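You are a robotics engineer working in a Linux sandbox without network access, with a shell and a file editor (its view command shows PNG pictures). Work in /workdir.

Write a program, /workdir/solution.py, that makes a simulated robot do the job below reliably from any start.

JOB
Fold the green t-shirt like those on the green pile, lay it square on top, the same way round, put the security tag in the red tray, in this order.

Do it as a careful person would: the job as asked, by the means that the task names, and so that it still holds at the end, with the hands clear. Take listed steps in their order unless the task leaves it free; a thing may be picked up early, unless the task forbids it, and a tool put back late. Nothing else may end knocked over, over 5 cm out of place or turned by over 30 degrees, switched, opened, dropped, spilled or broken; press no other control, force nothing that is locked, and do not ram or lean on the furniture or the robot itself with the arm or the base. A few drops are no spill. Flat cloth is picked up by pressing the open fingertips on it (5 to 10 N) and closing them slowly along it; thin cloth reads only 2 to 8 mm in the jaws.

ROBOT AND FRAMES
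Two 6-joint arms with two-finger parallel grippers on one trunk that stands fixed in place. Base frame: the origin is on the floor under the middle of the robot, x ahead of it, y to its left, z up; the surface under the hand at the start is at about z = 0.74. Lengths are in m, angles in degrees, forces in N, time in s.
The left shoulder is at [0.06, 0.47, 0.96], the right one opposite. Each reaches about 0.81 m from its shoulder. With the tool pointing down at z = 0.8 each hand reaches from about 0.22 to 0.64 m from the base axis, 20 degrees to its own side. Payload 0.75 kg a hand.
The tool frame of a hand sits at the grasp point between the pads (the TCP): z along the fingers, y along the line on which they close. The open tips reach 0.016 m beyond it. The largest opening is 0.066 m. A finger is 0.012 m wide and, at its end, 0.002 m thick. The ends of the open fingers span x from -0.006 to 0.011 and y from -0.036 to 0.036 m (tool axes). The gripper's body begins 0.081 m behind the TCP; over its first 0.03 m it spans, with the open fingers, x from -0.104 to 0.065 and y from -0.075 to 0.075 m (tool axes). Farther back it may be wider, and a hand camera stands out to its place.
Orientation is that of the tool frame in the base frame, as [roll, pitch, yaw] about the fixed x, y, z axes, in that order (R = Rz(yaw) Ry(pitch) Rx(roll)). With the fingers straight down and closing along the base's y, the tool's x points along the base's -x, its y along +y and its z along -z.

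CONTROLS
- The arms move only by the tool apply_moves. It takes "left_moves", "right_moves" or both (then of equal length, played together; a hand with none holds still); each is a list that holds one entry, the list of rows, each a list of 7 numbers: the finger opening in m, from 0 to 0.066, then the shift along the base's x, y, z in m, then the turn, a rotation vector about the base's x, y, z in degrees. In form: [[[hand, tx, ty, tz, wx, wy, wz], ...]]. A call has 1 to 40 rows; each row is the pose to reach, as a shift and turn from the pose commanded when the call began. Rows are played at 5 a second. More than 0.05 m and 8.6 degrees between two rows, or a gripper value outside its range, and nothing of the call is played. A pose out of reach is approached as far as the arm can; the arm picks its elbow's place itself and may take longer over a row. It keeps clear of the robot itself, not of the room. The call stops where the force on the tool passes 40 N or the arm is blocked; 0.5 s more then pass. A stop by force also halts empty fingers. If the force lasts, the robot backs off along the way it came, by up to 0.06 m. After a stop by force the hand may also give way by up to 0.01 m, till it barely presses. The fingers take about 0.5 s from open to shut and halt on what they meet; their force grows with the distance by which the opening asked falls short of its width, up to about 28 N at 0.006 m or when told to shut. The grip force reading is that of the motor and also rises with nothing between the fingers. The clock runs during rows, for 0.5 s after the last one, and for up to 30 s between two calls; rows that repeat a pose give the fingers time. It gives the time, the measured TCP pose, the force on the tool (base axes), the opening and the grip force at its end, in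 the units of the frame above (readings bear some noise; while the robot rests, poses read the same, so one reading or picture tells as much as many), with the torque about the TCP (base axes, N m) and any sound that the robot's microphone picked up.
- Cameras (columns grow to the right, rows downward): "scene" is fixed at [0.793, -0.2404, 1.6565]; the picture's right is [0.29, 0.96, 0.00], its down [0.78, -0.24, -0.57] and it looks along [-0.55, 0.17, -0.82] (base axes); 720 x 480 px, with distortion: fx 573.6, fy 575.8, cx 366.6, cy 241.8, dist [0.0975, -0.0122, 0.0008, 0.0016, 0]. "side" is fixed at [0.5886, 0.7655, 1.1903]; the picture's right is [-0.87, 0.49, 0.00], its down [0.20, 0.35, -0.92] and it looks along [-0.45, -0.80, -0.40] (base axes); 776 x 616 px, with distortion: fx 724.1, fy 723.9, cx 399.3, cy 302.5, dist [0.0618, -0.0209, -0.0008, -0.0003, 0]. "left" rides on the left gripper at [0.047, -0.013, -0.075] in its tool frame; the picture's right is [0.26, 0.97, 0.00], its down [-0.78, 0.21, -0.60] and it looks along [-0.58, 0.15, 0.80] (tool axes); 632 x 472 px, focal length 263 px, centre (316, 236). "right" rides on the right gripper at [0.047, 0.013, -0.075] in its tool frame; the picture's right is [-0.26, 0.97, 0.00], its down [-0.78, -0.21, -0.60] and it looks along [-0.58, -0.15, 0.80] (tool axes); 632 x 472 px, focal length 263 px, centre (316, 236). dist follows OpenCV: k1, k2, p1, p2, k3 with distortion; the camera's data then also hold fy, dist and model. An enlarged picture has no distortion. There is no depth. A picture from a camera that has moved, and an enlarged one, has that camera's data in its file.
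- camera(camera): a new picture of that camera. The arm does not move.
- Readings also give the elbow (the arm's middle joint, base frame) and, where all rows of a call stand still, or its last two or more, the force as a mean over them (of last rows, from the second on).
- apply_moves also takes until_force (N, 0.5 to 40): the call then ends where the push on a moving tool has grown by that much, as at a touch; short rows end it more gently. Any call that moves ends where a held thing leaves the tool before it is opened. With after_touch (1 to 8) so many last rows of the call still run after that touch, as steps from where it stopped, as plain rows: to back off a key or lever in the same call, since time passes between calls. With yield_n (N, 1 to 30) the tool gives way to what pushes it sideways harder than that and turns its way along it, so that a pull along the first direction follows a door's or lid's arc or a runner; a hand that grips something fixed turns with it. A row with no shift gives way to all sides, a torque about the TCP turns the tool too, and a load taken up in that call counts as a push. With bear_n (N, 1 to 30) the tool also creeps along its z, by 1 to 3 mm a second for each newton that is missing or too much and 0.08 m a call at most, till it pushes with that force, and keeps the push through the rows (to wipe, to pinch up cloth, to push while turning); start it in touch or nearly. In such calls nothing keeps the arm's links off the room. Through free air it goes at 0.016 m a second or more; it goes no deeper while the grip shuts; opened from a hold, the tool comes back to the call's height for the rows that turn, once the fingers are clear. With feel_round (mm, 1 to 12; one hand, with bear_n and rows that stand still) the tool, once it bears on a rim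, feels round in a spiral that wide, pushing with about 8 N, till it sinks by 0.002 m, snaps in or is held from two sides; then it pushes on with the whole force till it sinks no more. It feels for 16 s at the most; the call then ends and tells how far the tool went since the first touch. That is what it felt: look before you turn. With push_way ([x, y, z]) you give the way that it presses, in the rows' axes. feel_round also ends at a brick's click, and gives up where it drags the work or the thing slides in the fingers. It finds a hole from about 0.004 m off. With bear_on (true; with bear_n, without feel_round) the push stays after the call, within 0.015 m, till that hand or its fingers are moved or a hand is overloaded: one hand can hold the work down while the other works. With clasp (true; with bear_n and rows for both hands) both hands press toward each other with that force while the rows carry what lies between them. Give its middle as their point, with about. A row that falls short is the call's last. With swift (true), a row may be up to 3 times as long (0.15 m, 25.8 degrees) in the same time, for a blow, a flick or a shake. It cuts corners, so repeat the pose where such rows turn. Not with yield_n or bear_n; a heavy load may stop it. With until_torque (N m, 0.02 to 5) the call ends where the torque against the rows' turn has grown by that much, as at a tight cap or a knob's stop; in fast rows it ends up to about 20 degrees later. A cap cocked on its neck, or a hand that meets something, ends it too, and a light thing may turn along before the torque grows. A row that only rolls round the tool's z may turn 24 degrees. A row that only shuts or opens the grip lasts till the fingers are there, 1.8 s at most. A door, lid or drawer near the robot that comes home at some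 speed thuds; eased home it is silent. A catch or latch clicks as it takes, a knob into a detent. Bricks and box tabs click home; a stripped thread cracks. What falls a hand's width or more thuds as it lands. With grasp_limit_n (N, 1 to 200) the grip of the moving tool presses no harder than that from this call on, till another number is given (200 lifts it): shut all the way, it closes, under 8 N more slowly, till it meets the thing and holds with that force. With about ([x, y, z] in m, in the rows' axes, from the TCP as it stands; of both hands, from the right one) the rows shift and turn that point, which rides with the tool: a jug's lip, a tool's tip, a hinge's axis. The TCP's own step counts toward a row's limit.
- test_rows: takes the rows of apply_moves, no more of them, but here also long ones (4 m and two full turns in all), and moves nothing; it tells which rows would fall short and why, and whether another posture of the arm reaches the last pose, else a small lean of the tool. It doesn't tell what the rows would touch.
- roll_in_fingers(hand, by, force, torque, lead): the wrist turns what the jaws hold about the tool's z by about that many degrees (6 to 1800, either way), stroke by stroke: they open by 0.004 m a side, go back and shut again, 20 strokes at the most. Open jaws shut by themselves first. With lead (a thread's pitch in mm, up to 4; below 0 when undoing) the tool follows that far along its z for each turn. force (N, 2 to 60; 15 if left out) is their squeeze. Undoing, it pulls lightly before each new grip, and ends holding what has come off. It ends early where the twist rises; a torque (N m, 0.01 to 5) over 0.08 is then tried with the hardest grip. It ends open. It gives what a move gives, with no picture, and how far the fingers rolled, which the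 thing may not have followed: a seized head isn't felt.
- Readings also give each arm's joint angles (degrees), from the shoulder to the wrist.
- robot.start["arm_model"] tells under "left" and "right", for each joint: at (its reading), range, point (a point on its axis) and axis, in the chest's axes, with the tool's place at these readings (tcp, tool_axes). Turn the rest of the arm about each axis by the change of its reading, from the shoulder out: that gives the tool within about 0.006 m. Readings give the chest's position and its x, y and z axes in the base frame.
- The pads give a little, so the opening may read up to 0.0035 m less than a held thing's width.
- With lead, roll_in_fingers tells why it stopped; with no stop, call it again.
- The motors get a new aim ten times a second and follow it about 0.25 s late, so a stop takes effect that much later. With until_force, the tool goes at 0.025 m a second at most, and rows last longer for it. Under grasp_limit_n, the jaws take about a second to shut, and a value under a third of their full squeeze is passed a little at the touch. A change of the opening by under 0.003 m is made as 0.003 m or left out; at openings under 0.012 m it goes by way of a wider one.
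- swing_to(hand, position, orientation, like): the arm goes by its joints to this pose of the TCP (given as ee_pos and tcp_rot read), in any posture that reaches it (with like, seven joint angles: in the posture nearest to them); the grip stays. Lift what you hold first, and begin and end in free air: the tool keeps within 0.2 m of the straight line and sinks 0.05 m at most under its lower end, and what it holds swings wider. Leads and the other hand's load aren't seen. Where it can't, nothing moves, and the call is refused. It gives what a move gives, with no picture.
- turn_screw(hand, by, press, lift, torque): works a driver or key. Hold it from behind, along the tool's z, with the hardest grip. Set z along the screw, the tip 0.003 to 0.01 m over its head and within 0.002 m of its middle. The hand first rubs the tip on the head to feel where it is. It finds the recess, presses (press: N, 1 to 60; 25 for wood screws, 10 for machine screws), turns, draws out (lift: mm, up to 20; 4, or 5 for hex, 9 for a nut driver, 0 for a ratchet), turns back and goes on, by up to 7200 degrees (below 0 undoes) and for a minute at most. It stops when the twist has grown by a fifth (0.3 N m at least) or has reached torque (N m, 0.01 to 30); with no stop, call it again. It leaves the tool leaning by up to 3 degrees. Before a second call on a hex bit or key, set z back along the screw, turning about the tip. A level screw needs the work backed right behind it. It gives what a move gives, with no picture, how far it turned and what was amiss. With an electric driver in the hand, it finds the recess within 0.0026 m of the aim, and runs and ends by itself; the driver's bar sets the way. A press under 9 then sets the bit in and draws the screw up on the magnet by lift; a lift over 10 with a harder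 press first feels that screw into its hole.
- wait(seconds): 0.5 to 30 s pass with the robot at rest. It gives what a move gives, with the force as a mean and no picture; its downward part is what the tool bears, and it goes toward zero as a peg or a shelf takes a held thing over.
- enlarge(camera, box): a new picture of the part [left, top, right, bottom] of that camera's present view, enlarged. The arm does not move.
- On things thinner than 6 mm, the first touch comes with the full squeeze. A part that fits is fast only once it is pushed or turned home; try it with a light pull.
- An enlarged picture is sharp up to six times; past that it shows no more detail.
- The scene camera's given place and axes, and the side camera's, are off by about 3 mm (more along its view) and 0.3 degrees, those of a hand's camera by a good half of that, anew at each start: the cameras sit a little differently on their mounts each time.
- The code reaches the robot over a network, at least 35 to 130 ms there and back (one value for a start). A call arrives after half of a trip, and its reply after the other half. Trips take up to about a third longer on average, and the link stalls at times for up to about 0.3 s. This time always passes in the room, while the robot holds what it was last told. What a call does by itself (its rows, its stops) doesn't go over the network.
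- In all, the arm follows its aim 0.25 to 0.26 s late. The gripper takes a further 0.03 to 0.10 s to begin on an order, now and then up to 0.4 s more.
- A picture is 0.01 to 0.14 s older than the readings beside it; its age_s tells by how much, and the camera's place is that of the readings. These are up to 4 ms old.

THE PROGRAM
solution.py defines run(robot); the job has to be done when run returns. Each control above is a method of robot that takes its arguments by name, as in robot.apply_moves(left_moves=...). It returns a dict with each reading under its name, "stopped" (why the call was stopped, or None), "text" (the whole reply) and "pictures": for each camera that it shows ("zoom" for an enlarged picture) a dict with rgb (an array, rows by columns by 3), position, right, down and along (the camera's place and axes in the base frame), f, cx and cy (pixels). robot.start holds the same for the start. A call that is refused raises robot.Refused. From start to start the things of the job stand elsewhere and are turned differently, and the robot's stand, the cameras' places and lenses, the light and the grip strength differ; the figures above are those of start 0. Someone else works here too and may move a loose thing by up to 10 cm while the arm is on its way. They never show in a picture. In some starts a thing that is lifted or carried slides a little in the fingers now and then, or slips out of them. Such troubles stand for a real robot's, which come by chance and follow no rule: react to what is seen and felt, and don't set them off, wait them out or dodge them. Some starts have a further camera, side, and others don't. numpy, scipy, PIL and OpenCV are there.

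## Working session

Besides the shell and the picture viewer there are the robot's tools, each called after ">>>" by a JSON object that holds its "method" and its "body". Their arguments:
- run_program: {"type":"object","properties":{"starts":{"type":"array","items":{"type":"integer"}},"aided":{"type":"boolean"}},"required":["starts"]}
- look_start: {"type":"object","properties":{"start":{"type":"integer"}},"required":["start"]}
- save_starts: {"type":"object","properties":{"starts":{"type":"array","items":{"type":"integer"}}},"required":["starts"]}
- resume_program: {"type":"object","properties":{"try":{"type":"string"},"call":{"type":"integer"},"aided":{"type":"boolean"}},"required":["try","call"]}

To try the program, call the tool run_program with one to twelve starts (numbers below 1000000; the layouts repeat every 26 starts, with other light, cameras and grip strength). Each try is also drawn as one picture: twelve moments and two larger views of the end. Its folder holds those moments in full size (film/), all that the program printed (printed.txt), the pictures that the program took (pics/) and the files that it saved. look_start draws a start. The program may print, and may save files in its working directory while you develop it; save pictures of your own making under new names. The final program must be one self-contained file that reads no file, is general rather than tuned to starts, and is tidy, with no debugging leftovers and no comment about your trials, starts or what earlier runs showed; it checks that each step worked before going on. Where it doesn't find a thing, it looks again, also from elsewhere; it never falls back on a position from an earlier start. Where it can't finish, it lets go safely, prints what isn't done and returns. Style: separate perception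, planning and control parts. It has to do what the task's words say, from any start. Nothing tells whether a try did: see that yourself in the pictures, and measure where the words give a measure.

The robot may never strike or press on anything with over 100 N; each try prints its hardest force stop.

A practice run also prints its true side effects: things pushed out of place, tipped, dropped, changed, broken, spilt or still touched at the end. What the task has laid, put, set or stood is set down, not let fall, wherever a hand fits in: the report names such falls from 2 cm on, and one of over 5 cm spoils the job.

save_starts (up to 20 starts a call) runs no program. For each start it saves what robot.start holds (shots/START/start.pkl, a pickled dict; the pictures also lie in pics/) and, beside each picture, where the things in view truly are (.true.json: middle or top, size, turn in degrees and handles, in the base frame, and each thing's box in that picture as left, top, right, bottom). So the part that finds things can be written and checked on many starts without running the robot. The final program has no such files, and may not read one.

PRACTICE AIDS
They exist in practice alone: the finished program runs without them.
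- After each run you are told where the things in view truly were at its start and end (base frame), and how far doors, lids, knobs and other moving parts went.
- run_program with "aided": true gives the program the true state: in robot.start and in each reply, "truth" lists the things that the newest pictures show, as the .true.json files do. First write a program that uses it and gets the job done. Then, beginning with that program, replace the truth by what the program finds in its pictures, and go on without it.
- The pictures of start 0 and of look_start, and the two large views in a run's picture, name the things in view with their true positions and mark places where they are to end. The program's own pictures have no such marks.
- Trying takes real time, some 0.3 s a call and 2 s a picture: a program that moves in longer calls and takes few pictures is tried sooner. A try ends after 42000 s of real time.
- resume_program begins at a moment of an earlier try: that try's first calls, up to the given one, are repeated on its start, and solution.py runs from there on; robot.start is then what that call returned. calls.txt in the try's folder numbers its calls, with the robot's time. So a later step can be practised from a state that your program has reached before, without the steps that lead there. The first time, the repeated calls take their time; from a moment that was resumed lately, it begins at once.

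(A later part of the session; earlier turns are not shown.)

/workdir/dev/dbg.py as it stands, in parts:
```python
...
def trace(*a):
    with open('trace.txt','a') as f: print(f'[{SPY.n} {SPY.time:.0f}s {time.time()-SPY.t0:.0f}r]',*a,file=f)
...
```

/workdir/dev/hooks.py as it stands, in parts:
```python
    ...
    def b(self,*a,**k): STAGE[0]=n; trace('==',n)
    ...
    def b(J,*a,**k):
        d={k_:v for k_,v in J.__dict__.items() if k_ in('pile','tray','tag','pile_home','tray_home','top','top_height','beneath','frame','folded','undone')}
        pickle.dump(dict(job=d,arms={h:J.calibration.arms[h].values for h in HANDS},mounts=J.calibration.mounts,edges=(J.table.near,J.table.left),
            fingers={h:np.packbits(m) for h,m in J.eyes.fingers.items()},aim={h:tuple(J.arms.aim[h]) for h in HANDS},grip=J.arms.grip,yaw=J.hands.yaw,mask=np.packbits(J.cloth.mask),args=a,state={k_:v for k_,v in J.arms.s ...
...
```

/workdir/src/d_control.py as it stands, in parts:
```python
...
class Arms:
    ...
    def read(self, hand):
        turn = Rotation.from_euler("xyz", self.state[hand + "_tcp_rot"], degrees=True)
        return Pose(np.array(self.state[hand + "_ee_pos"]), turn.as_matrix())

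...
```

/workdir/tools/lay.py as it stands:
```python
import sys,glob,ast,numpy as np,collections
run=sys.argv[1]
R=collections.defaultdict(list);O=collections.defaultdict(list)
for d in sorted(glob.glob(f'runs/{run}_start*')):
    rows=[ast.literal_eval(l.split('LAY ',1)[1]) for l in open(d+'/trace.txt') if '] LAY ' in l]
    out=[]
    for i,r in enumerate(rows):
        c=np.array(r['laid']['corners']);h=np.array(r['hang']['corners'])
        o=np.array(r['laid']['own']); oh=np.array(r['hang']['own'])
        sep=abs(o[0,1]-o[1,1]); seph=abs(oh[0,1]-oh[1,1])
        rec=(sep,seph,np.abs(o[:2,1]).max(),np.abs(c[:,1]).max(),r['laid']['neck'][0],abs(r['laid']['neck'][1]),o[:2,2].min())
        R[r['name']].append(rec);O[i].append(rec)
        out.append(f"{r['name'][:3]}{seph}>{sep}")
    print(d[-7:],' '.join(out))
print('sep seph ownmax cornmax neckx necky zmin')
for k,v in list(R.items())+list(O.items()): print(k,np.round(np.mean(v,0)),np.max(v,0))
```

View /workdir/view/a.png

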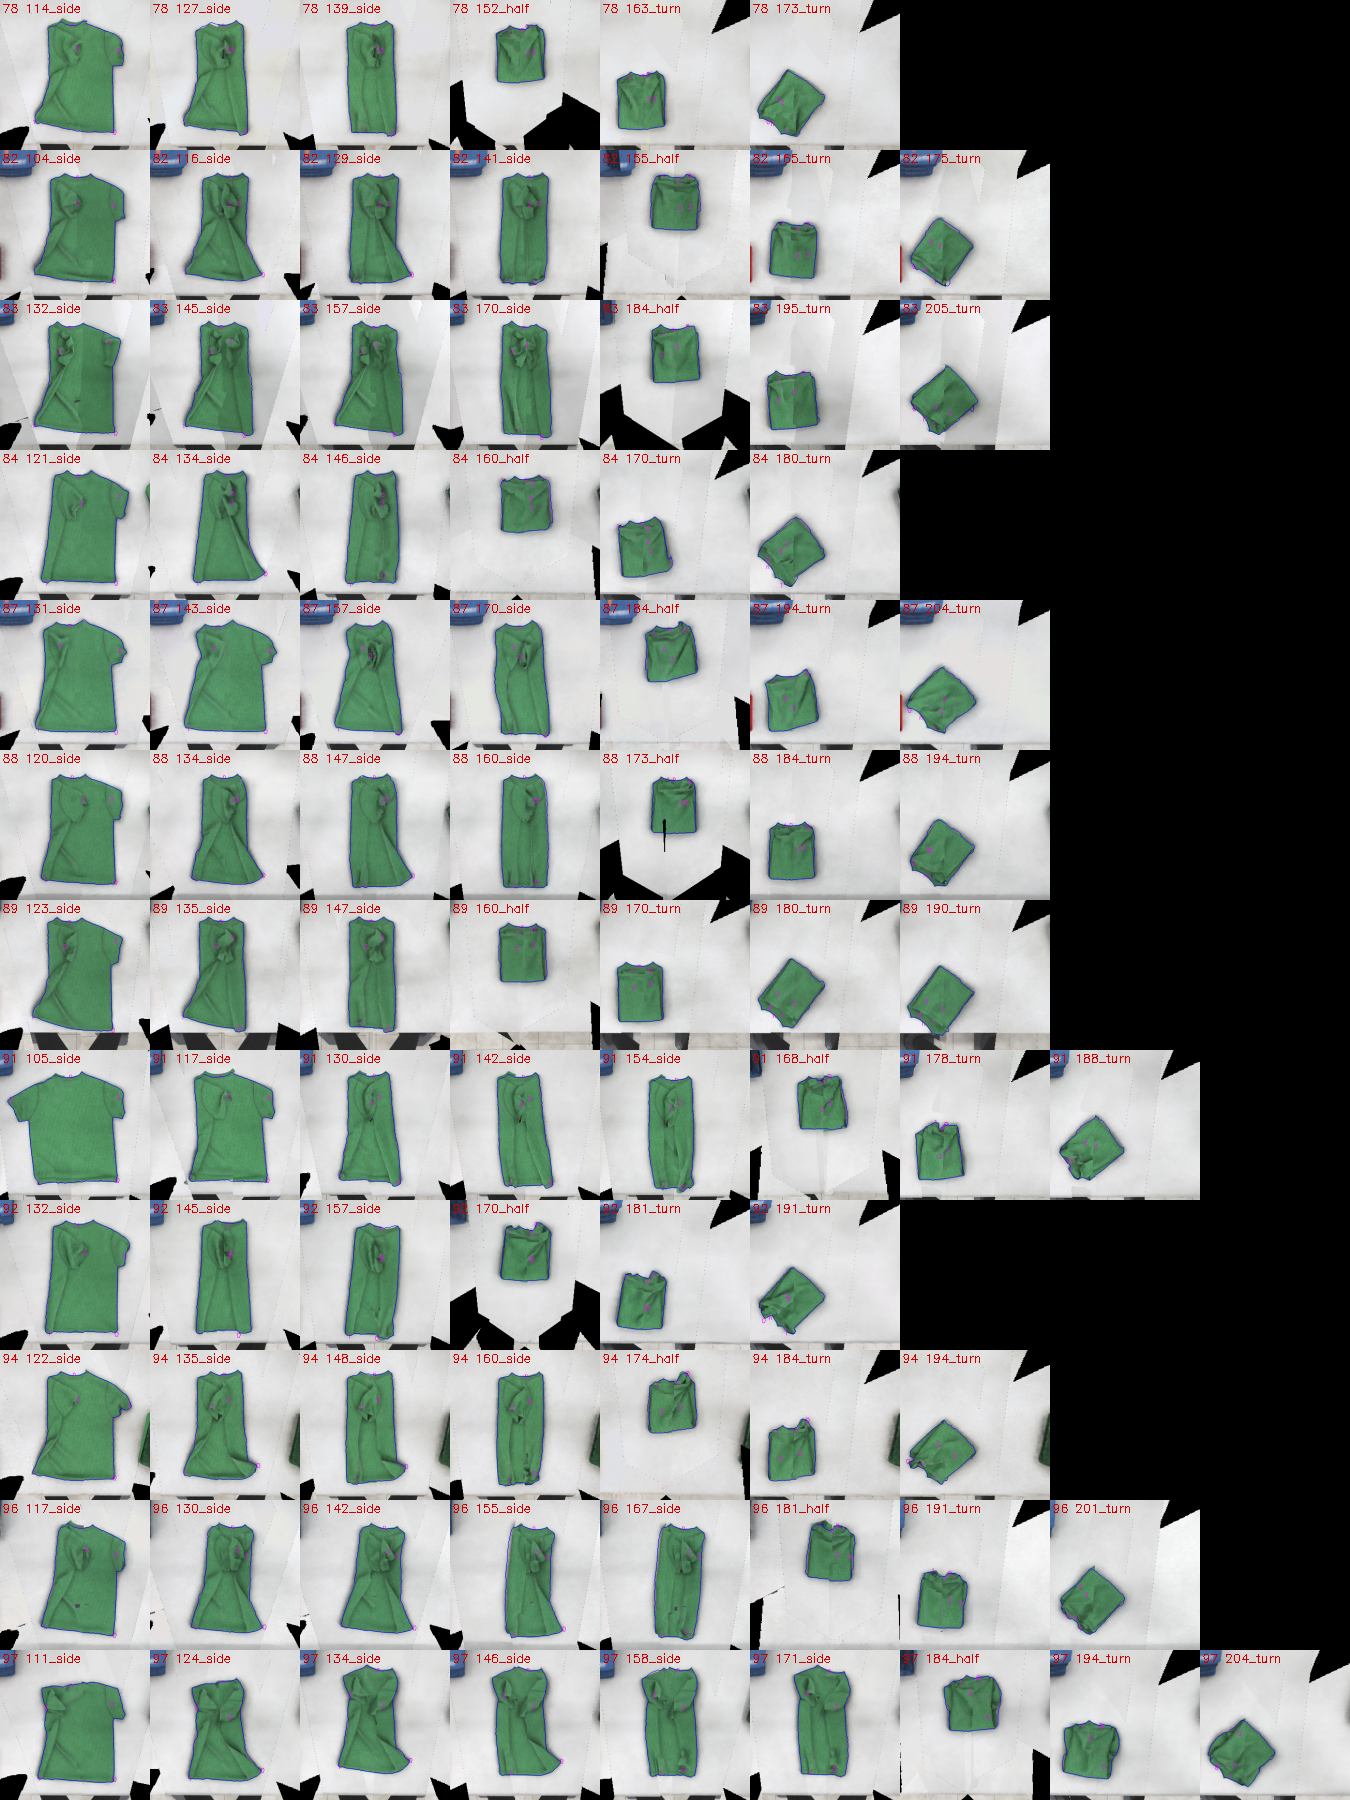

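```bash
cd /workdir && cat tools/hemw.py | cut -c1-250; sed -n '/== side/,/LAY/p' runs/022_start89/trace.txt | cut -c1-330 | head -42
```

```text
"""hemw.py RUN: separation of the hem's corners at each look"""
import sys,re,glob,ast,numpy as np
for d in sorted(glob.glob(f'/workdir/runs/{sys.argv[1]}_*'),key=lambda d:int(d.split('start')[-1])):
    out=[];st=''; T=open(d+'/trace.txt').read().replace('\n      own',' own')
    for l in T.split('\n'):
        m=re.search(r'== (\w+)',l)
        if m: st=m[1]; out.append('|'+st[0]) if st in('side','half','turn','drape') else 0
        m=re.search(r'\] (seen|pinched|carried).* own (\[.*?\]) (\[.*?\])',l)
        if m and st in('side','half','turn','drape') and m[1]=='seen':
            a,b=np.array(ast.literal_eval(m[2])),np.array(ast.literal_eval(m[3])); out.append(str(round(1000*np.linalg.norm((a-b)[:2]))))
        m=re.search(r'HANG (\d).* own (\[.*?\]) (\[.*?\])',l)
        if m: out.append('h'+str(ast.literal_eval(m[2])[1]-ast.literal_eval(m[3])[1]))
        m=re.search(r'JUDGE drape.* own (\[\[.*?\]\])',l)
        if m: o=ast.literal_eval(m[1]); out.append('='+str(o[0][1]-o[1][1]))
    print(d.split('start')[-1],*out)
[111 179s 826r] == side
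[111 179s 826r] reach 1 0.205
[113 184s 829r] pinch left [0.583 0.222 0.74 ] 1 5
[115 192s 912r] pinched True l[0.581 0.218 0.744] w6.5/4 Fz8.0 r[ 0.332 -0.396  1.062] w66.0/0 Fz1.9 
      own [0.277, -0.133, 0.745] [0.28, 0.182, 0.746] [0.6, 0.201, 0.741] [0.624, -0.144, 0.741] neck [0.695, 0.033, 0.743] open 0.95 top 0.772
[116 195s 944r] carried l[0.586 0.04  0.752] w3.9/33 Fz4.5 r[ 0.332 -0.397  1.062] w66.0/0 Fz0.6 
      own [0.277, -0.133, 0.745] [0.329, 0.179, 0.749] [0.597, 0.052, 0.756] [0.624, -0.144, 0.741] neck [0.696, 0.032, 0.744] open 0.75 top 0.79
[123 203s 979r] seen l[0.512 0.189 1.092] w66.0/0 Fz6.6 r[ 0.501 -0.174  1.109] w66.0/0 Fz-6.5 
      own [0.279, -0.132, 0.745] [0.328, 0.179, 0.749] [0.6, 0.054, 0.761] [0.624, -0.141, 0.741] neck [0.697, 0.036, 0.745] open 0.74 top 0.784
[123 203s 979r] fit [ 0.713  0.026 -0.717] share 0.818
[123 203s 979r] reach -1 0.196
[125 208s 983r] pinch right [ 0.592 -0.147  0.74 ] 9 10
[127 212s 1018r] pinched True l[0.335 0.389 1.062] w66.0/0 Fz2.1 r[ 0.591 -0.144  0.746] w3.7/23 Fz9.8 
      own [0.278, -0.135, 0.745] [0.328, 0.178, 0.749] [0.602, 0.046, 0.761] [0.624, -0.145, 0.741] neck [0.698, 0.027, 0.744] open 0.74 top 0.783
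[128 215s 1051r] carried l[0.334 0.389 1.062] w66.0/0 Fz2.7 r[0.594 0.003 0.765] w3.6/22 Fz2.8 
      own [0.286, -0.043, 0.747] [0.328, 0.177, 0.749] [0.604, 0.049, 0.761] [0.628, -0.019, 0.762] neck [0.7, 0.029, 0.745] open 0.54 top 0.783
[135 222s 1071r] seen l[0.502 0.203 1.087] w66.0/0 Fz1.1 r[ 0.503 -0.174  1.089] w65.6/0 Fz-0.6 
      own [0.286, -0.043, 0.747] [0.328, 0.177, 0.749] [0.604, 0.049, 0.761] [0.634, -0.015, 0.761] neck [0.7, 0.029, 0.745] open 0.54 top 0.783
[135 222s 1071r] fit [ 0.715  0.03  -0.077] share 0.615
[135 222s 1071r] reach 1 0.084
[137 227s 1074r] pinch left [0.336 0.167 0.74 ] -0 5
[139 232s 1104r] pinched True l[0.335 0.16  0.742] w3.1/23 Fz10.7 r[ 0.324 -0.394  1.047] w65.6/0 Fz1.1 
      own [0.285, -0.032, 0.747] [0.329, 0.16, 0.751] [0.604, 0.049, 0.761] [0.634, -0.015, 0.761] neck [0.7, 0.029, 0.745] open 0.54 top 0.783
[140 234s 1122r] carried l[0.31  0.078 0.749] w3.1/23 Fz4.0 r[ 0.324 -0.394  1.047] w65.6/0 Fz2.1 
      own [0.284, -0.036, 0.747] [0.304, 0.079, 0.758] [0.603, 0.049, 0.761] [0.634, -0.015, 0.761] neck [0.7, 0.029, 0.745] open 0.51 top 0.783
[147 242s 1152r] seen l[0.505 0.202 1.099] w66.0/0 Fz4.9 r[ 0.502 -0.177  1.1  ] w65.6/0 Fz-3.1 
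      own [0.284, -0.036, 0.747] [0.301, 0.067, 0.759] [0.603, 0.049, 0.761] [0.634, -0.015, 0.761] neck [0.7, 0.029, 0.745] open 0.51 top 0.783
[147 242s 1152r] fit [0.716 0.029 0.404] share 0.578
[147 242s 1152r] reach -1 0.089
[147 242s 1152r] reach 1 0.086
[147 242s 1152r] reach -1 0.089
[147 242s 1152r] strip [0.716 0.029 0.552] [0.171 0.171 0.169 0.169 0.173 0.174 0.183 0.184 0.177]
[147 242s 1152r] == half
[147 242s 1152r] strip [0.716 0.029 0.552] [0.171 0.171 0.169 0.169 0.173 0.174 0.183 0.184 0.177]
[150 246s 1154r] pinch left [0.301 0.098 0.74 ] -89 25 right [ 0.282 -0.047  0.74 ] 91 25
[152 251s 1198r] pinched True l[0.299 0.095 0.747] w2.0/33 Fz8.9 r[ 0.285 -0.046  0.748] w2.4/33 Fz10.7 
      own [0.276, -0.037, 0.745] [0.289, 0.058, 0.756] [0.599, 0.047, 0.761] [0.625, -0.015, 0.761] neck [0.695, 0.027, 0.744] open 0.52 top 0.781
[152 251s 1198r] strip [0.716 0.029 0.552] [0.171 0.171 0.169 0.169 0.173 0.174 0.183 0.184 0.177]
[153 257s 1274r] carried l[0.638 0.101 0.757] w1.9/33 Fz4.6 r[ 0.641 -0.043  0.758] w2.4/33 Fz2.7 
      own [0.629, -0.03, 0.773] [0.656, 0.056, 0.765] [0.597, 0.048, 0.755] [0.612, -0.017, 0.754] neck [0.68, 0.025, 0.742] open 0.28 top 0.783
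[160 263s 1317r] seen l[0.578 0.212 1.089] w66.0/0 Fz6.3 r[ 0.571 -0.159  1.105] w66.0/0 Fz6.1 
      own [0.665, -0.017, 0.767] [0.655, 0.046, 0.747] [0.594, 0.047, 0.756] [0.608, -0.017, 0.757] neck [0.677, 0.024, 0.742] open 0.27 top 0.786
```

```bash
cd /workdir && for r in 021 022; do python3 tools/hemw.py $r > /tmp/h.txt; while read s rest; do w=$(grep " strip " runs/${r}_start$s/trace.txt | tail -1 | sed 's/.*\] \[//; s/0\.//g; s/\]//'); echo "$s $rest  W $w"; done < /tmp/h.txt; done; python3 tools/lay.py 022 | head -12 | cut -c1-20 | tr '\n' ' '; sed -n '/^SHIRT_LENGTH/,$p' src/b_vision.py
```

```text
53 |s 321 319 318 192 105 79 |h 94 |t 101 100 |d h135 h129 h167 =184  W 187 176 167 179 187 189 191 191 187
54 |s 319 319 258 145 89 |h 98 |t 84 108 106 |d h105 h58 h54 =90  W 176 183 185 186 188 183 18  174 173
55 |s 272 253 191 79 70 |h 63 |t 61 64 |d h121 h108 h115 =140  W 175 177 177 179 183 187 189 191 189
59 |s 304 299 213 98 |h 98 73 |t 74 76 |d h126 h118 h152 =160  W 181 189 193 195 195 192 189 179 18 
60 |s 282 204 107 82 |h |h 43 |t 44 45 44 |d h130 h67 h70 =78  W 166 173 172 174 18  182 178 174 162
64 |s 326 325 324 325 240 95 |h 89 |t 89 93 95 |d h118 h102 h123 =124  W 193 196 191 194 196 195 194 187 179
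67 |s 316 317 312 218 93 |h 59 |t 59 62 61 |d h118 h128 h180 =188  W 177 181 18  18  186 189 191 19  19 
69 |s 313 313 213 104 |h |h 112 |t 111 108 110 |d h108 h92 h123 =130  W 173 181 177 179 187 191 191 189 185
72 |s 274 269 205 105 |h 109 |t 103 105 105 |d h154 h160 h184 =182  W 179 179 179 181 185 183 179 178 169
75 |s 304 231 122 |h 111 |t 108 107 |d h145 h121 h174 =195  W 179 181 177 182 187 186 189 197 193
76 |s 307 219 101 |h 81 |t 78 70 |d h97 h81 h102 =103  W 181 179 173 169 173 174 175 175 168
77 |s 298 245 157 |h 146 |t 142 144 |d h140 h119 h134 =155  W 169 17  167 173 181 181 187 19  193
78 |s 313 238 117 |h 77 |t 74 77 |d =226  W 179 179 175 179 183 185 184 185 179
82 |s 309 302 212 95 |h 99 |t 96 101 |d =187  W 175 175 171 176 178 179 181 181 174
83 |s 317 236 235 95 |h 95 |t 96 98 |d =176  W 173 169 177 179 187 191 187 185 189
84 |s 268 264 130 |h 116 |t 115 113 |d =181  W 162 172 175 181 19  191 199 2   194
87 |s 300 299 233 131 |h 115 |t 127 119 |d =197  W 183 181 183 189 193 197 191 187 185
88 |s 272 263 191 87 |h 85 |t 85 84 |d =135  W 165 171 171 175 179 179 181 177 175
89 |s 315 224 104 |h 64 |t 64 58 58 |d =128  W 171 171 169 169 173 174 183 184 177
91 |s 303 303 230 153 81 |h 42 |t 41 39 |d =205  W 167 17  171 173 176 171 17  163 151
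92 |s 259 149 106 |h 109 |t 103 100 |d =208  W 174 176 179 179 182 184 184 181 184
94 |s 311 285 198 103 |h 125 |t 125 126 |d 131 =184  W 173 178 177 179 18  177 177 17  161
96 |s 273 268 270 196 89 |h 69 |t 66 67 |d =160  W 169 172 174 176 178 177 172 168 158
97 |s 290 282 275 202 87 90 |h 71 |t 71 69 |d =145  W 209 199 177 183 185 187 191 191 175
start78 sla112>163 t start82 sla106>109 t start83 sla123>165 t start84 sla121>172 t start87 sla160>219 t start88 sla96>128 to start89 sla48>96 toe start91 sla102>191 t start92 sla99>175 to start94 sla140>143 t start96 sla99>142 to start97 sla71>117 to SHIRT_LENGTH, HEM_WIDTH = 0.43, 0.314
FOLD = PILE_SIZE[1] / 2
HEM_MISFIT = 0.008
HALF_SHIRT = np.array([(-0.014, 0.0), (-0.011, 0.028), (0.0, 0.045), (-0.012, 0.057), (-0.045, 0.13),
                       (-0.105, 0.24), (-0.19, 0.195), (-0.188, 0.16), (-SHIRT_LENGTH, HEM_WIDTH / 2),
                       (-SHIRT_LENGTH, 0.0)])


def both_halves(points):
    return np.vstack([points, np.asarray(points)[::-1] * [1, -1]])


class Cloth:
    """The loose shirt as it is seen from above."""

    def __init__(self, mask, printed):
        self.mask, self.printed = mask, printed
        self.field = signed_distance(mask)
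        self.outline = outline_of(mask)
        self.centre = points_of(mask).mean(0)
        self.area = mask.sum() * CELL ** 2

    def share(self, polygon, near_edge):
        """The part of a polygon, as far as it lies on the table, that the cloth covers."""
        inside = region(np.maximum(polygon, [near_edge + 0.005, -1.0]))
        return (inside & self.mask).sum() / max(inside.sum(), 1)

    def inward(self, point, radius=0.03):
        """The way into the cloth from a point of its outline."""
        cells = points_of(self.mask)
        return unit(cells[np.linalg.norm(cells - point, axis=1) < radius].mean(0) - point)

    def tips(self):
        """The points that stand out from the bulk, the sharpest first."""
        out = value_at(signed_distance(opened(self.mask, 0.045 / CELL)), self.outline)
        out = ndimage.gaussian_filter1d(out + 0.1 * np.linalg.norm(self.outline - self.centre, axis=1), 2, mode="wrap")
        peaks = np.flatnonzero(out == ndimage.maximum_filter1d(out, 41, mode="wrap"))
        return self.outline[peaks[np.argsort(-out[peaks])]]

    def hems(self):
        """Frames of straight edges as wide as the hem with square sides, x into the cloth, with their misfit."""
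        half = HEM_WIDTH / 2
        shape = along_path([(0.12, half), (0.0, half), (0.0, -half), (0.12, -half)])
        found = []
        for yaw in range(0, 360, 20):
            local = seen_from(self.outline, (0.0, 0.0, yaw))
            end = local[local[:, 0] < local[:, 0].min() + 0.08]
            guess = np.r_[placed([local[:, 0].min() + 0.02, (end[:, 1].min() + end[:, 1].max()) / 2], (0, 0, yaw)), yaw]
            frame = fit_outline(self.field, shape, guess)
            if all(distance(frame[:2], other[:2]) > 0.05 for _, other in found):
                found.append((self.misfit(placed(shape, frame)), frame))
        return sorted(found, key=lambda item: item[0])

    def handle(self):
        """The tip to hang the shirt from: that of its left sleeve if it lies open enough to tell, else the sharpest."""
        misfit, hem = self.hems()[0] if self.area > 0.1 else (1.0, None)
        if misfit > HEM_MISFIT:
            return self.tips()[0]
        return self.outline[np.argmax(seen_from(self.outline, hem) @ (0.5, -1.0 if self.printed else 1.0))]

    def corner(self, frame, way):
        """The point of the outline that lies farthest out one way, near the origin of a frame."""
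        near = self.outline[np.linalg.norm(self.outline - frame[:2], axis=1) < 0.07]
        return near[np.argmax(seen_from(near, frame) @ way)] if len(near) else np.asarray(frame[:2])

    def fit(self, guess, folded=()):
        """The frame of the spread shirt, of which the sides given as +1 or -1 are folded in."""
        crease = along_path([(-0.05, FOLD), (-0.3, FOLD)])
        side = np.vstack([along_path(HALF_SHIRT[3:5]), along_path([HALF_SHIRT[7], (-0.38, HEM_WIDTH / 2)])])
        collar = along_path(np.vstack([HALF_SHIRT[:4], [(-0.022, 0.08)]]), 0.004)
        shape = np.vstack([np.vstack([collar, crease if sign in folded else side]) * [1, sign] for sign in (1, -1)])
        frames = [fit_outline(self.field, shape, start) for start in (guess, self.collar_end(guess))]
        return min(frames, key=lambda frame: self.misfit(placed(shape, frame)))

    def misfit(self, points):
        return np.minimum(np.abs(value_at(self.field, points)), 0.03).mean()

    def collar_end(self, frame):
        """A frame moved along its axis to the far end of the cloth."""
        local = seen_from(points_of(self.mask), frame)
        local = local[np.abs(local[:, 1]) < max(0.15, np.abs(local[:, 1]).min() + 0.05)]
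        end = local[:, 0].max()
        shoulders = local[local[:, 0] > end - 0.04, 1]
        return np.r_[placed([end, (shoulders.min() + shoulders.max()) / 2], frame), frame[2]]

    def edge(self, frame, point, way):
        """The last point of cloth on the ray from a point along a way, all in a frame."""
        ray = np.asarray(point) + np.outer(np.arange(0.3, -0.05, -CELL / 2), way)
        return ray[np.argmax(value_at(self.field, placed(ray, frame)) < 0)]

    def sleeve_reach(self, frame, side):
        """How far the sleeve on one side stands out from the middle line."""
        local = seen_from(self.outline, frame)
        return (side * local[local[:, 0] > -0.22, 1]).max()

    def collar_depth(self, frame):
        """How far the lower of the collar's points stands out beyond the neck between them."""
        ends = [np.array([self.edge(frame, (-0.05, v), (1.0, 0.0))[0] for v in np.linspace(*span, 9)])
                for span in ((-0.064, -0.03), (-0.02, 0.02), (0.03, 0.064))]
        return min(ends[0].max(), ends[2].max()) - np.median(ends[1])

    def strip(self, frame):
        """The frame on the middle line of the shirt with its sides folded in, and its widths along it."""
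        lengths = np.linspace(-0.06, -0.38, 17)
        sides = np.array([[self.edge(frame, (u, 0.0), (0.0, side))[1] for u in lengths] for side in (1, -1)])
        slope, offset = np.polyfit(lengths, sides.mean(0), 1)
        return np.r_[placed([0.0, offset], frame), frame[2] + np.degrees(np.arctan(slope))], sides[0] - sides[1]

    def box(self, yaw):
        """The frame and size of the rectangle, turned about as given, that fits the cloth best."""
        def tightest(angle):
            local = seen_from(self.outline, (0.0, 0.0, angle))
            low, high = np.percentile(local, (4, 96), axis=0)
            return np.prod(high - low), np.r_[placed((low + high) / 2, (0.0, 0.0, angle)), angle], high - low

        return min((tightest(angle) for angle in yaw + np.arange(-40.0, 40.5)), key=lambda box: box[0])[1:]

    def still_in(self, view, spot):
        """Whether a picture shows the cloth around a spot where it was."""
        cells = spot[:2] + CELL * 2 * (np.indices((31, 31)).transpose(1, 2, 0) - 15)
        classes = view.sample(view.classes, np.dstack([cells, np.full(cells.shape[:2], spot[2] + 0.004)]))
        depth = value_at(self.field, cells)
        return ((classes == PLAIN) & (depth < -0.012) | (classes == GREEN) & (depth > 0.03)).mean() < 0.08


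def find_cloth(views, solids, z=TABLE_Z + 0.004):
    """The largest patch of green on the table beside some solids, or None."""
    patches = [p for p in green_patches(views, z, solids) if points_of(p)[:, 0].mean() < 0.85]
    if not patches:
        return None
    return Cloth(patches[0], (colour_map(views, (ORANGE,), z, solids) & patches[0]).sum() > 30)
```

```bash
cd /workdir && grep -n "def layout" -A4 dev/*.py | cut -c1-200; grep -E "^ *15[2-4]\b" runs/022_start78/calls.txt | cut -c1-300; echo; grep -vE "^ +own" runs/022_start94/trace.txt | grep -E "^\[(20[4-9]|21[0-9]) " | cut -c1-170; echo; grep -vE "^ +own" runs/022_start97/trace.txt | sed -n '/== side/,/== half/p' | grep -vE "seen|reach" | cut -c1-120; echo; grep -vE "^ +own" runs/022_start83/trace.txt | grep -E "^\[(7[0-9]|8[0-9]) " | cut -c1-150
```

```text
dev/dbg.py:48:def layout(): 
dev/dbg.py-49-    c=SPY.shirt()['centre'][:2]; return min(LAYOUTS,key=lambda k:distance(LAYOUTS[k],c))
152 232.6 s camera
153 235.3 s apply_moves
154 237.9 s apply_moves

[205 353s 1641r] pinch left [0.494 0.134 0.74 ] -135 25 right [0.397 0.026 0.74 ] 45 25
[207 357s 1689r] STOP apply_moves stopped in row 5 (left hand): the held thing left the tool; the commanded pose is now the measured one
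[208 359s 1713r] pinched False l[0.493 0.133 0.84 ] w43.7/0 Fz-4.8 r[0.394 0.03  0.837] w44.4/0 Fz-4.6 
[214 364s 1718r] seen l[0.389 0.335 1.115] w65.5/0 Fz5.1 r[ 0.389 -0.041  1.103] w65.9/0 Fz7.7 
[214 364s 1718r] box [  0.375   0.15  -46.   ] [0.221 0.183]
[217 367s 1721r] pinch left [0.488 0.138 0.74 ] -136 25 right [0.395 0.025 0.74 ] 44 25
[219 381s 1933r] pinched True l[0.489 0.136 0.752] w7.0/18 Fz8.3 r[0.392 0.026 0.749] w6.7/17 Fz9.6 
[219 381s 1933r] box [  0.375   0.15  -46.   ] [0.221 0.183]

[98 164s 732r] == side
[100 169s 735r] pinch left [0.528 0.221 0.74 ] 5 5
[102 173s 754r] pinched True l[0.528 0.218 0.746] w2.9/18 Fz8.5 r[ 0.329 -0.397  1.066] w65.9/0 Fz2.4 
[103 176s 783r] carried l[0.542 0.056 0.75 ] w2.9/17 Fz2.9 r[ 0.329 -0.397  1.066] w65.9/0 Fz2.7 
[108 184s 812r] FAR left [ 0.012 -0.024 -0.039] [0.48 0.22 1.12]
[111 185s 814r] fit [0.658 0.048 4.962] share 0.771
[114 191s 817r] pinch right [ 0.536 -0.167  0.74 ] 5 5
[116 195s 847r] pinched True l[0.329 0.4   1.077] w65.9/0 Fz3.0 r[ 0.541 -0.16   0.745] w3.8/24 Fz7.6 
[117 198s 876r] carried l[0.329 0.4   1.077] w65.9/0 Fz2.3 r[0.519 0.037 0.762] w3.6/24 Fz2.5 
[124 205s 904r] fit [0.665 0.046 3.223] share 0.607
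[124 205s 904r] slide [0.526 0.038] [0.57  0.038] 0.755
[128 215s 940r] slid l[0.561 0.046 0.818] w65.9/0 Fz-5.3 r[ 0.333 -0.386  1.062] w65.7/0 Fz3.6 
[134 220s 947r] fit [ 0.718  0.013 -4.423] share 0.628
[136 225s 954r] pinch left [0.342 0.146 0.74 ] -4 5
[138 234s 996r] pinched True l[0.345 0.142 0.746] w7.6/3 Fz9.6 r[ 0.33  -0.394  1.065] w65.7/0 Fz2.3 
[139 236s 1010r] carried l[0.315 0.091 0.752] w4.1/24 Fz4.2 r[ 0.33  -0.394  1.065] w65.7/0 Fz3.5 
[146 244s 1037r] fit [ 0.714  0.025 -1.549] share 0.627
[148 249s 1040r] pinch right [ 0.341 -0.107  0.74 ] -2 5
[150 253s 1066r] pinched True l[0.328 0.396 1.06 ] w65.9/0 Fz2.9 r[ 0.339 -0.108  0.745] w2.0/19 Fz8.8 
[151 254s 1082r] carried l[0.328 0.396 1.06 ] w65.9/0 Fz1.4 r[ 0.324 -0.009  0.75 ] w2.0/19 Fz4.4 
[153 260s 1103r] NOTE s far as the arm can: row 15 (row 15: the arm is stretched; short by 0.024 m and 7.0 degrees)
[158 262s 1106r] fit [0.714 0.04  2.35 ] share 0.615
[161 269s 1111r] pinch right [ 0.639 -0.059  0.74 ] 32 40
[163 278s 1216r] pinched True l[0.327 0.397 1.065] w65.9/0 Fz2.1 r[ 0.642 -0.053  0.754] w8.0/3 Fz9.5 
[164 280s 1243r] carried l[0.327 0.397 1.065] w65.9/0 Fz2.9 r[ 0.636 -0.062  0.753] w3.6/22 Fz1.2 
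[171 288s 1287r] fit [ 0.716  0.018 -1.775] share 0.602
[171 288s 1287r] strip [0.716 0.027 0.958] [0.209 0.199 0.177 0.183 0.185 0.187 0.191 0.191 0.175]
[171 288s 1287r] == half

[73 103s 228r] slid l[0.331 0.4   1.059] w65.9/0 Fz4.2 r[ 0.44  -0.075  0.839] w65.9/0 Fz-4.6 
[79 108s 238r] seen l[0.448 0.117 1.097] w65.9/0 Fz6.7 r[ 0.447 -0.257  1.111] w65.9/0 Fz5.8 
[79 108s 238r] LETGO <run_path>.Trouble: the shirt is out of reach
[86 115s 244r] seen l[0.489 0.206 1.102] w65.9/0 Fz7.5 r[ 0.489 -0.175  1.101] w65.9/0 Fz7.9 
[86 115s 244r] == stretch
[88 120s 247r] pinch left [0.539 0.026 0.74 ] -43 20
```

```bash
cd /workdir && python3 tools/seq.py 022_start97,022_start91,022_start96,022_start87 230 'flat,side' ; for s in 97 91 96 87; do grep -E "collar 0|collar -|share" runs/022_start$s/trace.txt | grep -v STACK | head -7 | cut -d']' -f2- | tr '\n' ';'; grep " cal " runs/022_start$s/trace.txt | cut -c1-70; done; grep -n "LAYOUTS" dev/*.py | cut -c1-200
```

```text
 fit [0.655 0.048 4.742] share 0.918; collar 0.009; fit [0.658 0.048 4.962] share 0.771; fit [0.665 0.046 3.223] share 0.607; fit [ 0.718  0.013 -4.423] share 0.628; fit [ 0.714  0.025 -1.549] share 0.627; fit [0.714 0.04  2.35 ] share 0.615;[33 34s 95r] cal 0.4 edges 0.232 0.488 place [0.7   0.015 0.   ] pile 
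 fit [0.692 0.043 4.132] share 0.973; collar 0.012; fit [0.692 0.045 4.298] share 0.974; fit [0.694 0.043 4.202] share 0.821; fit [ 0.695  0.027 -0.354] share 0.624; fit [0.691 0.031 1.78 ] share 0.598; fit [ 0.678  0.02  -3.442] share 0.555;[33 34s 99r] cal 0.45 edges 0.228 0.5 place [0.7   0.015 0.   ] pile [
 fit [ 0.691 -0.012 -4.251] share 0.96; collar 0.012; fit [ 0.689 -0.012 -4.82 ] share 0.795; fit [ 0.689 -0.016 -5.667] share 0.63; fit [ 0.685 -0.024 -7.029] share 0.626; fit [ 0.683 -0.022 -5.761] share 0.594; fit [ 0.683 -0.022 -6.402] share 0.566;[33 35s 110r] cal 0.47 edges 0.228 0.544 place [0.7   0.015 0.   ] pil
 fit [0.7   0.011 3.637] share 0.988; collar 0.015; fit [0.7   0.015 3.918] share 0.861; fit [0.697 0.003 2.098] share 0.848; fit [0.694 0.012 2.913] share 0.665; fit [0.694 0.012 2.448] share 0.621; fit [0.687 0.009 4.772] share 0.3;[33 34s 99r] cal 0.48 edges 0.24 0.394 place [ 0.7   -0.016  0.   ] pi
dev/dbg.py:47:LAYOUTS={0: [0.485, 0.009], 1: [0.404, 0.125], 2: [0.466, -0.165], 3: [0.411, -0.118], 4: [0.431, -0.163], 5: [0.514, -0.091], 6: [0.47, 0.168], 7: [0.425, -0.086], 8: [0.489, 0.224], 9:
dev/dbg.py:49:    c=SPY.shirt()['centre'][:2]; return min(LAYOUTS,key=lambda k:distance(LAYOUTS[k],c))
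```

View /workdir/view/a.png

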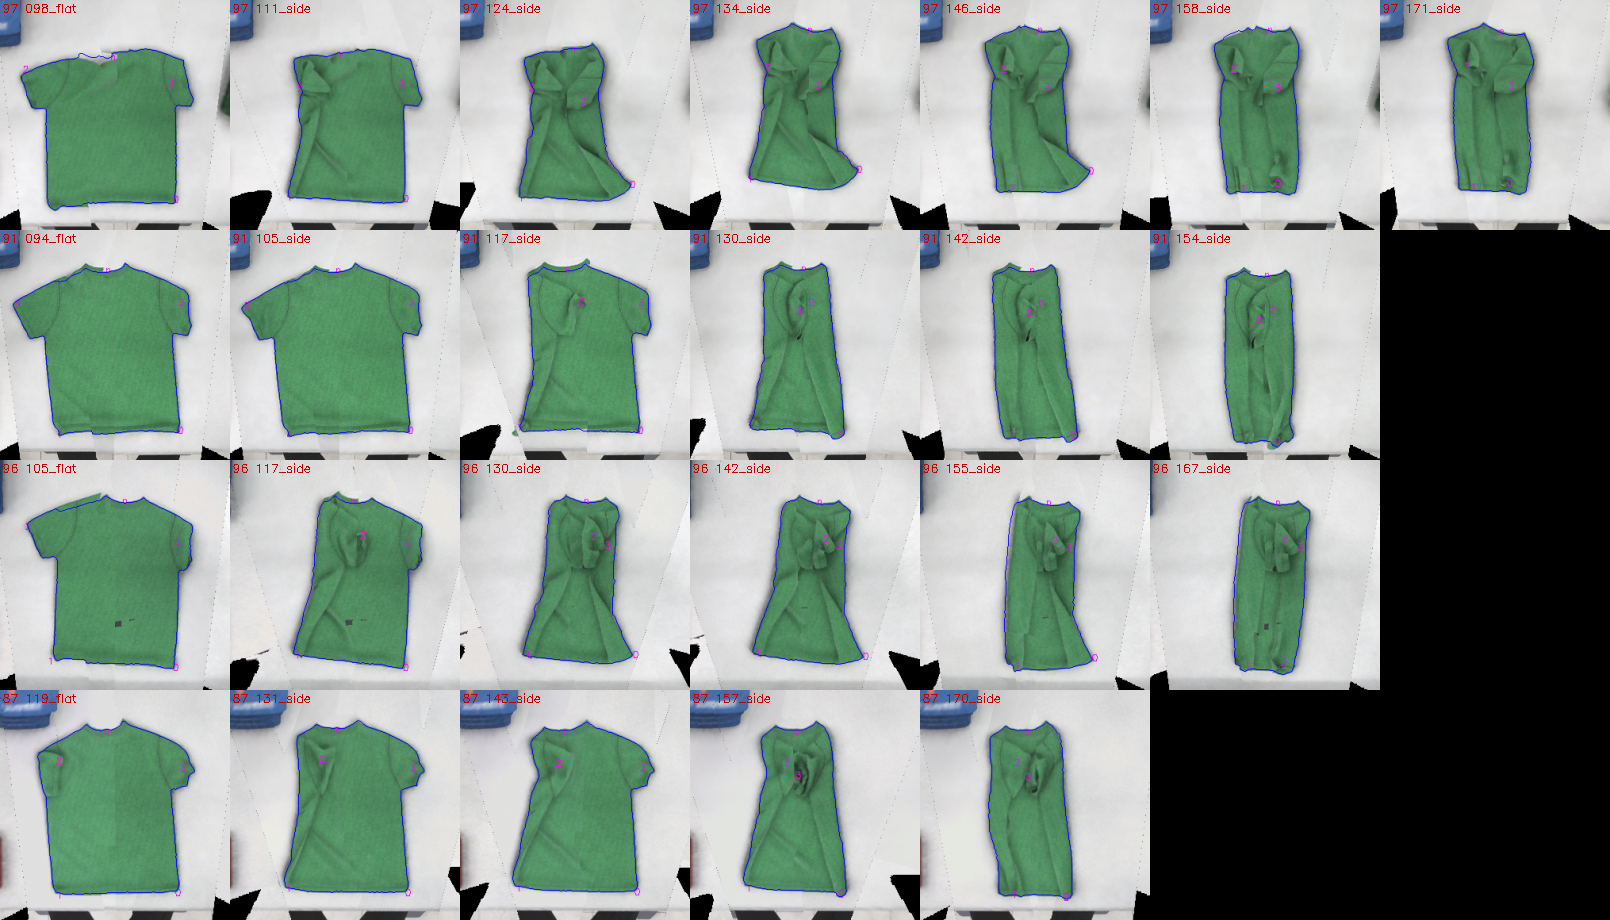

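```bash
cd /workdir && python3 - <<'E'
import glob,re
for d in sorted(glob.glob('runs/02[012]_*')):
    T=open(d+'/trace.txt').read().split('== side')[0]
    f=re.findall(r'fit \[\s*([\d.]+).*share ([\d.]+)',T); c=re.findall(r'\] collar (-?[\d.]+)',T); p=re.search(r'edges ([\d.]+).*place \[\s*([\d.]+)',T)
    print(d[5:].replace('start',''),p[1],[(round(1000*(float(a)-float(p[2]))),b) for a,b in f],c,T.count('== stretch'),T.count('== flat'))
E
sed -n '/^def overhang/,/^$/p;/^def find_top_shirt/,/^def /p' src/b_vision.py; sed -n '/^def overhang/,+22p' src/b_vision.py
```

```text
020_26 0.23 [(0, '0.975'), (-3, '0.974')] ['0.005', '0.006'] 1 2
020_27 0.23 [(-2, '0.957')] ['0.007'] 1 1
def overhang(views, pile):
    """How far green cloth stands out beyond the pile's far, left, near and right side."""
    patches = green_patches(views, PILE_TOP + 0.015)
    patch = min(patches, key=lambda patch: distance(points_of(patch).mean(0), pile[:2]))
    local = seen_from(outline_of(patch), pile)
    return np.r_[local.max(0), -local.min(0)] - np.tile(PILE_SIZE, 2) / 2

def find_top_shirt(views, near):
    """The frame and the height of the folded shirt whose print is seen near a frame; None if there is none."""
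    place = placed([-PRINT_BACK, 0.0], near)
    group = agreeing([s for view in views for s in sightings_in(view) if distance(s.spot, place) < 0.16], "green print", 0.06)
    spot = locate(group) if group else np.zeros(3)
    if not PILE_TOP - 0.03 < spot[2] < STACK_TOP + 0.04:
        return None
    strokes = [[(0.022, 0.0), (0.05, 0.0)], [(0.022, 0.0), (0.046, 0.021)], [(0.022, 0.0), (0.046, -0.021)],
               [(-0.048, -0.055), (-0.048, 0.055)]]
    pale_print = np.vstack([along_path(stroke, 0.004) for stroke in strokes])
    yaws, scores = near[2] + np.arange(-45.0, 45.5), 0.0
    for seen in group:
        view, centre = seen.view, seen.view.on_plane(seen.pixel, spot[2])[0]
        points = np.array([[at(point, spot[2]) for point in placed(pale_print, (*centre, yaw))] for yaw in yaws])
        pale = cv2.GaussianBlur(view.image.min(2) * ~view.hidden, (0, 0), 1.5)
        scores = scores + view.sample(pale, points, cv2.INTER_LINEAR).mean(1)
    yaw = yaws[np.argmax(scores)] + 1.0
    return np.r_[spot[:2] + PRINT_BACK * direction(yaw), yaw], spot[2]


# ======================================================================
# Perception: the shirt
# ======================================================================

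# Half of the flat shirt's outline. The frame sits between the collar's points, with x away from the hem.
SHIRT_LENGTH, HEM_WIDTH = 0.43, 0.314
FOLD = PILE_SIZE[1] / 2
HEM_MISFIT = 0.008
HALF_SHIRT = np.array([(-0.014, 0.0), (-0.011, 0.028), (0.0, 0.045), (-0.012, 0.057), (-0.045, 0.13),
                       (-0.105, 0.24), (-0.19, 0.195), (-0.188, 0.16), (-SHIRT_LENGTH, HEM_WIDTH / 2),
                       (-SHIRT_LENGTH, 0.0)])


def both_halves(points):
def overhang(views, pile):
    """How far green cloth stands out beyond the pile's far, left, near and right side."""
    patches = green_patches(views, PILE_TOP + 0.015)
    patch = min(patches, key=lambda patch: distance(points_of(patch).mean(0), pile[:2]))
    local = seen_from(outline_of(patch), pile)
    return np.r_[local.max(0), -local.min(0)] - np.tile(PILE_SIZE, 2) / 2


def find_top_shirt(views, near):
    """The frame and the height of the folded shirt whose print is seen near a frame; None if there is none."""
    place = placed([-PRINT_BACK, 0.0], near)
    group = agreeing([s for view in views for s in sightings_in(view) if distance(s.spot, place) < 0.16], "green print", 0.06)
    spot = locate(group) if group else np.zeros(3)
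    if not PILE_TOP - 0.03 < spot[2] < STACK_TOP + 0.04:
        return None
    strokes = [[(0.022, 0.0), (0.05, 0.0)], [(0.022, 0.0), (0.046, 0.021)], [(0.022, 0.0), (0.046, -0.021)],
               [(-0.048, -0.055), (-0.048, 0.055)]]
    pale_print = np.vstack([along_path(stroke, 0.004) for stroke in strokes])
    yaws, scores = near[2] + np.arange(-45.0, 45.5), 0.0
    for seen in group:
        view, centre = seen.view, seen.view.on_plane(seen.pixel, spot[2])[0]
        points = np.array([[at(point, spot[2]) for point in placed(pale_print, (*centre, yaw))] for yaw in yaws])
        pale = cv2.GaussianBlur(view.image.min(2) * ~view.hidden, (0, 0), 1.5)Traceback (most recent call last):
  File "<stdin>", line 5, in <module>
TypeError: 'NoneType' object is not subscriptable
```

```bash
cd /workdir && cat > tools/spreads.py <<'E'
import glob,re,sys
for d in sorted(glob.glob(f'runs/{sys.argv[1]}_*')):
    T=open(d+'/trace.txt').read().split('== side')[0]
    f=re.findall(r'fit \[\s*([\d.]+).*share ([\d.]+)',T); c=re.findall(r'\] collar (-?[\d.]+)',T); p=re.search(r'edges ([\d.]+).*place \[\s*([\d.]+)',T)
    if p: print(d[14:],p[1],*[f'{round(1000*(float(a)-float(p[2])))}/{b[1:]}' for a,b in f],'c',*c,'n',T.count('== stretch'),T.count('== flat'),end=' | ')
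E
python3 tools/spreads.py '02[012]'; echo; sed -n '/^def colour_map/,/^def outline_of/p' src/b_vision.py | head -50;  sed -n '/^def green_patches/,+8p' src/b_vision.py
```

```text
26 0.23 0/.975 -3/.974 c 0.005 0.006 n 1 2 | 27 0.23 -2/.957 c 0.007 n 1 1 | 33 0.226 -4/.979 c 0.015 n 1 1 | 34 0.276 9/.995 c 0.017 n 1 1 | 38 0.318 -2/.895 -57/.792 -168/.502 c n 1 4 | 41 0.318 1/.892 -40/.815 -143/.554 c n 1 4 | 42 0.23 0/.985 c 0.017 n 1 1 | 43 0.274 -2/.994 c 0.01 n 1 1 | 46 0.276 -7/.987 7/.994 c 0.001 0.013 n 1 2 | 48 0.226 3/.969 c 0.014 n 1 1 | 49 0.236 2/.995 c 0.013 n 1 1 | 53 0.226 3/.974 -5/.974 -4/.981 c 0.003 0.002 0.003 n 1 3 | 54 0.276 -8/.994 c 0.009 n 1 1 | 55 0.236 -4/.994 c 0.007 n 1 1 | 59 0.226 4/.964 c 0.016 n 1 1 | 60 0.276 -49/.983 12/.995 c -0.001 0.012 n 1 2 | 64 0.32 -1/.991 c 0.012 n 1 1 | 67 0.32 -3/.993 c 0.012 n 1 1 | 69 0.274 -2/.995 c 0.013 n 1 1 | 72 0.276 -9/.97 c 0.011 n 1 1 | 75 0.236 -5/.971 c 0.012 n 1 1 | 76 0.232 -45/.938 10/.995 c -0.004 0.013 n 1 2 | 77 0.234 -17/.978 c 0.011 n 1 1 | 78 0.23 -1/.991 c 0.013 n 1 1 | 82 0.234 -11/.966 c 0.012 n 1 1 | 83 0.232 -3/.989 c 0.014 n 2 1 | 84 0.236 0/.985 0/.989 c 0.005 0.007 n 1 2 | 87 0.24 0/.988 c 0.015 n 1 1 | 88 0.232 -12/.939 c 0.012 n 1 1 | 89 0.274 -2/.995 c 0.014 n 1 1 | 91 0.228 -8/.973 c 0.012 n 1 1 | 92 0.24 -2/.986 3/.995 c 0.005 0.009 n 1 2 | 94 0.232 -2/.964 c 0.01 n 1 1 | 96 0.228 -9/.96 c 0.012 n 1 1 | 97 0.232 -45/.918 c 0.009 n 1 1 | 
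def colour_map(views, colours, z, solids=()):
    """Where the plane at height z has one of some colours in nearly all views."""
    points = map_points(z)
    votes, against = np.zeros(MAP_SHAPE, np.float32), np.zeros(MAP_SHAPE, np.float32)
    for view in views:
        classes = view.sample(np.where(view.covered_by(solids), np.uint8(UNKNOWN), view.classes), points)
        weight = ((view.pose.p[2] - z) / np.linalg.norm(points - view.pose.p, axis=2)) ** 6
        match = np.isin(classes, colours)
        votes += weight * match
        against += weight * ~match * np.choose(classes, (0.0, 1.0, 1.0, 1.0, 1.0, 1.0, 0.3))
    return votes > 1.5 * against + 1e-4


# ======================================================================
# Perception: the tray, the tag, and the arms' errors measured on them
# ======================================================================

TRAY_SIZE = (0.14, 0.10, 0.03)
TAG_RADIUS, TAG_HEIGHT = 0.023, 0.023
PILE_SIZE, PILE_TOP = (0.229, 0.189), TABLE_Z + 0.062
STACK_TOP = PILE_TOP + 0.032        # with the folded shirt on it
PRINT_BACK = 0.045          # the orange print lies this far behind the middle of a folded shirt
HALF_FOLDED = np.array([(0.098, 0.0), (0.112, 0.045), (0.088, 0.091), (-0.114, 0.091), (-0.114, 0.0)])
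RIM = np.array([direction(angle) for angle in range(0, 360, 30)])

Sighting = namedtuple("Sighting", "view kind spot pixel directions extents")


def rounded_rectangle(length, width, radius, z):
    ring = np.array([direction(angle + 0.01) for angle in range(0, 360, 15)])
    points = ring * radius + np.sign(ring) * [length / 2 - radius, width / 2 - radius]
    return np.column_stack([points, np.full(len(points), z)])


SHAPES = {
    "tray": np.vstack([rounded_rectangle(*TRAY_SIZE[:2], 0.012, TABLE_Z + TRAY_SIZE[2]),
                       rounded_rectangle(TRAY_SIZE[0] - 0.006, TRAY_SIZE[1] - 0.006, 0.012, TABLE_Z)]),
    "tag": np.vstack([rounded_rectangle(2 * r, 2 * r, r, TABLE_Z + z) for r, z in
                      ((0.02, 0.0), (TAG_RADIUS, 0.005), (0.006, TAG_HEIGHT))]),
}


def sighting(view, kind, blob, z, whole):
    """A blob with its place on the plane z and its extents in the directions where nothing hides it."""
    pixels = np.argwhere(blob)[:, ::-1].astype(float)
    spots = view.on_plane(pixels[::max(1, len(pixels) // 300)], z)
    spot = spots.mean(0)
    if not (0.15 < spot[0] < 1.1 and abs(spot[1]) < 0.95) or kind == "tag" and (spot[0] > 0.75 or spot[1] > 0.6):
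        return None, 0.0
    blocked = grown(np.pad(view.hidden | (view.classes == UNKNOWN) & ~grown(blob, 3), 1, constant_values=True), 4)
def green_patches(views, z, solids=()):
    """The patches of green cloth with their prints, the largest first."""
    mask = colour_map(views, (GREEN, ORANGE), z, solids)
    return [ndimage.binary_fill_holes(blob) for blob in blobs(opened(closed(mask, 2), 1), 500)]


def find_pile(views):
    """The rough frame of the pile's top shirt, x toward its collar: the green block around a print. Or None."""
    z = PILE_TOP - 0.006
```

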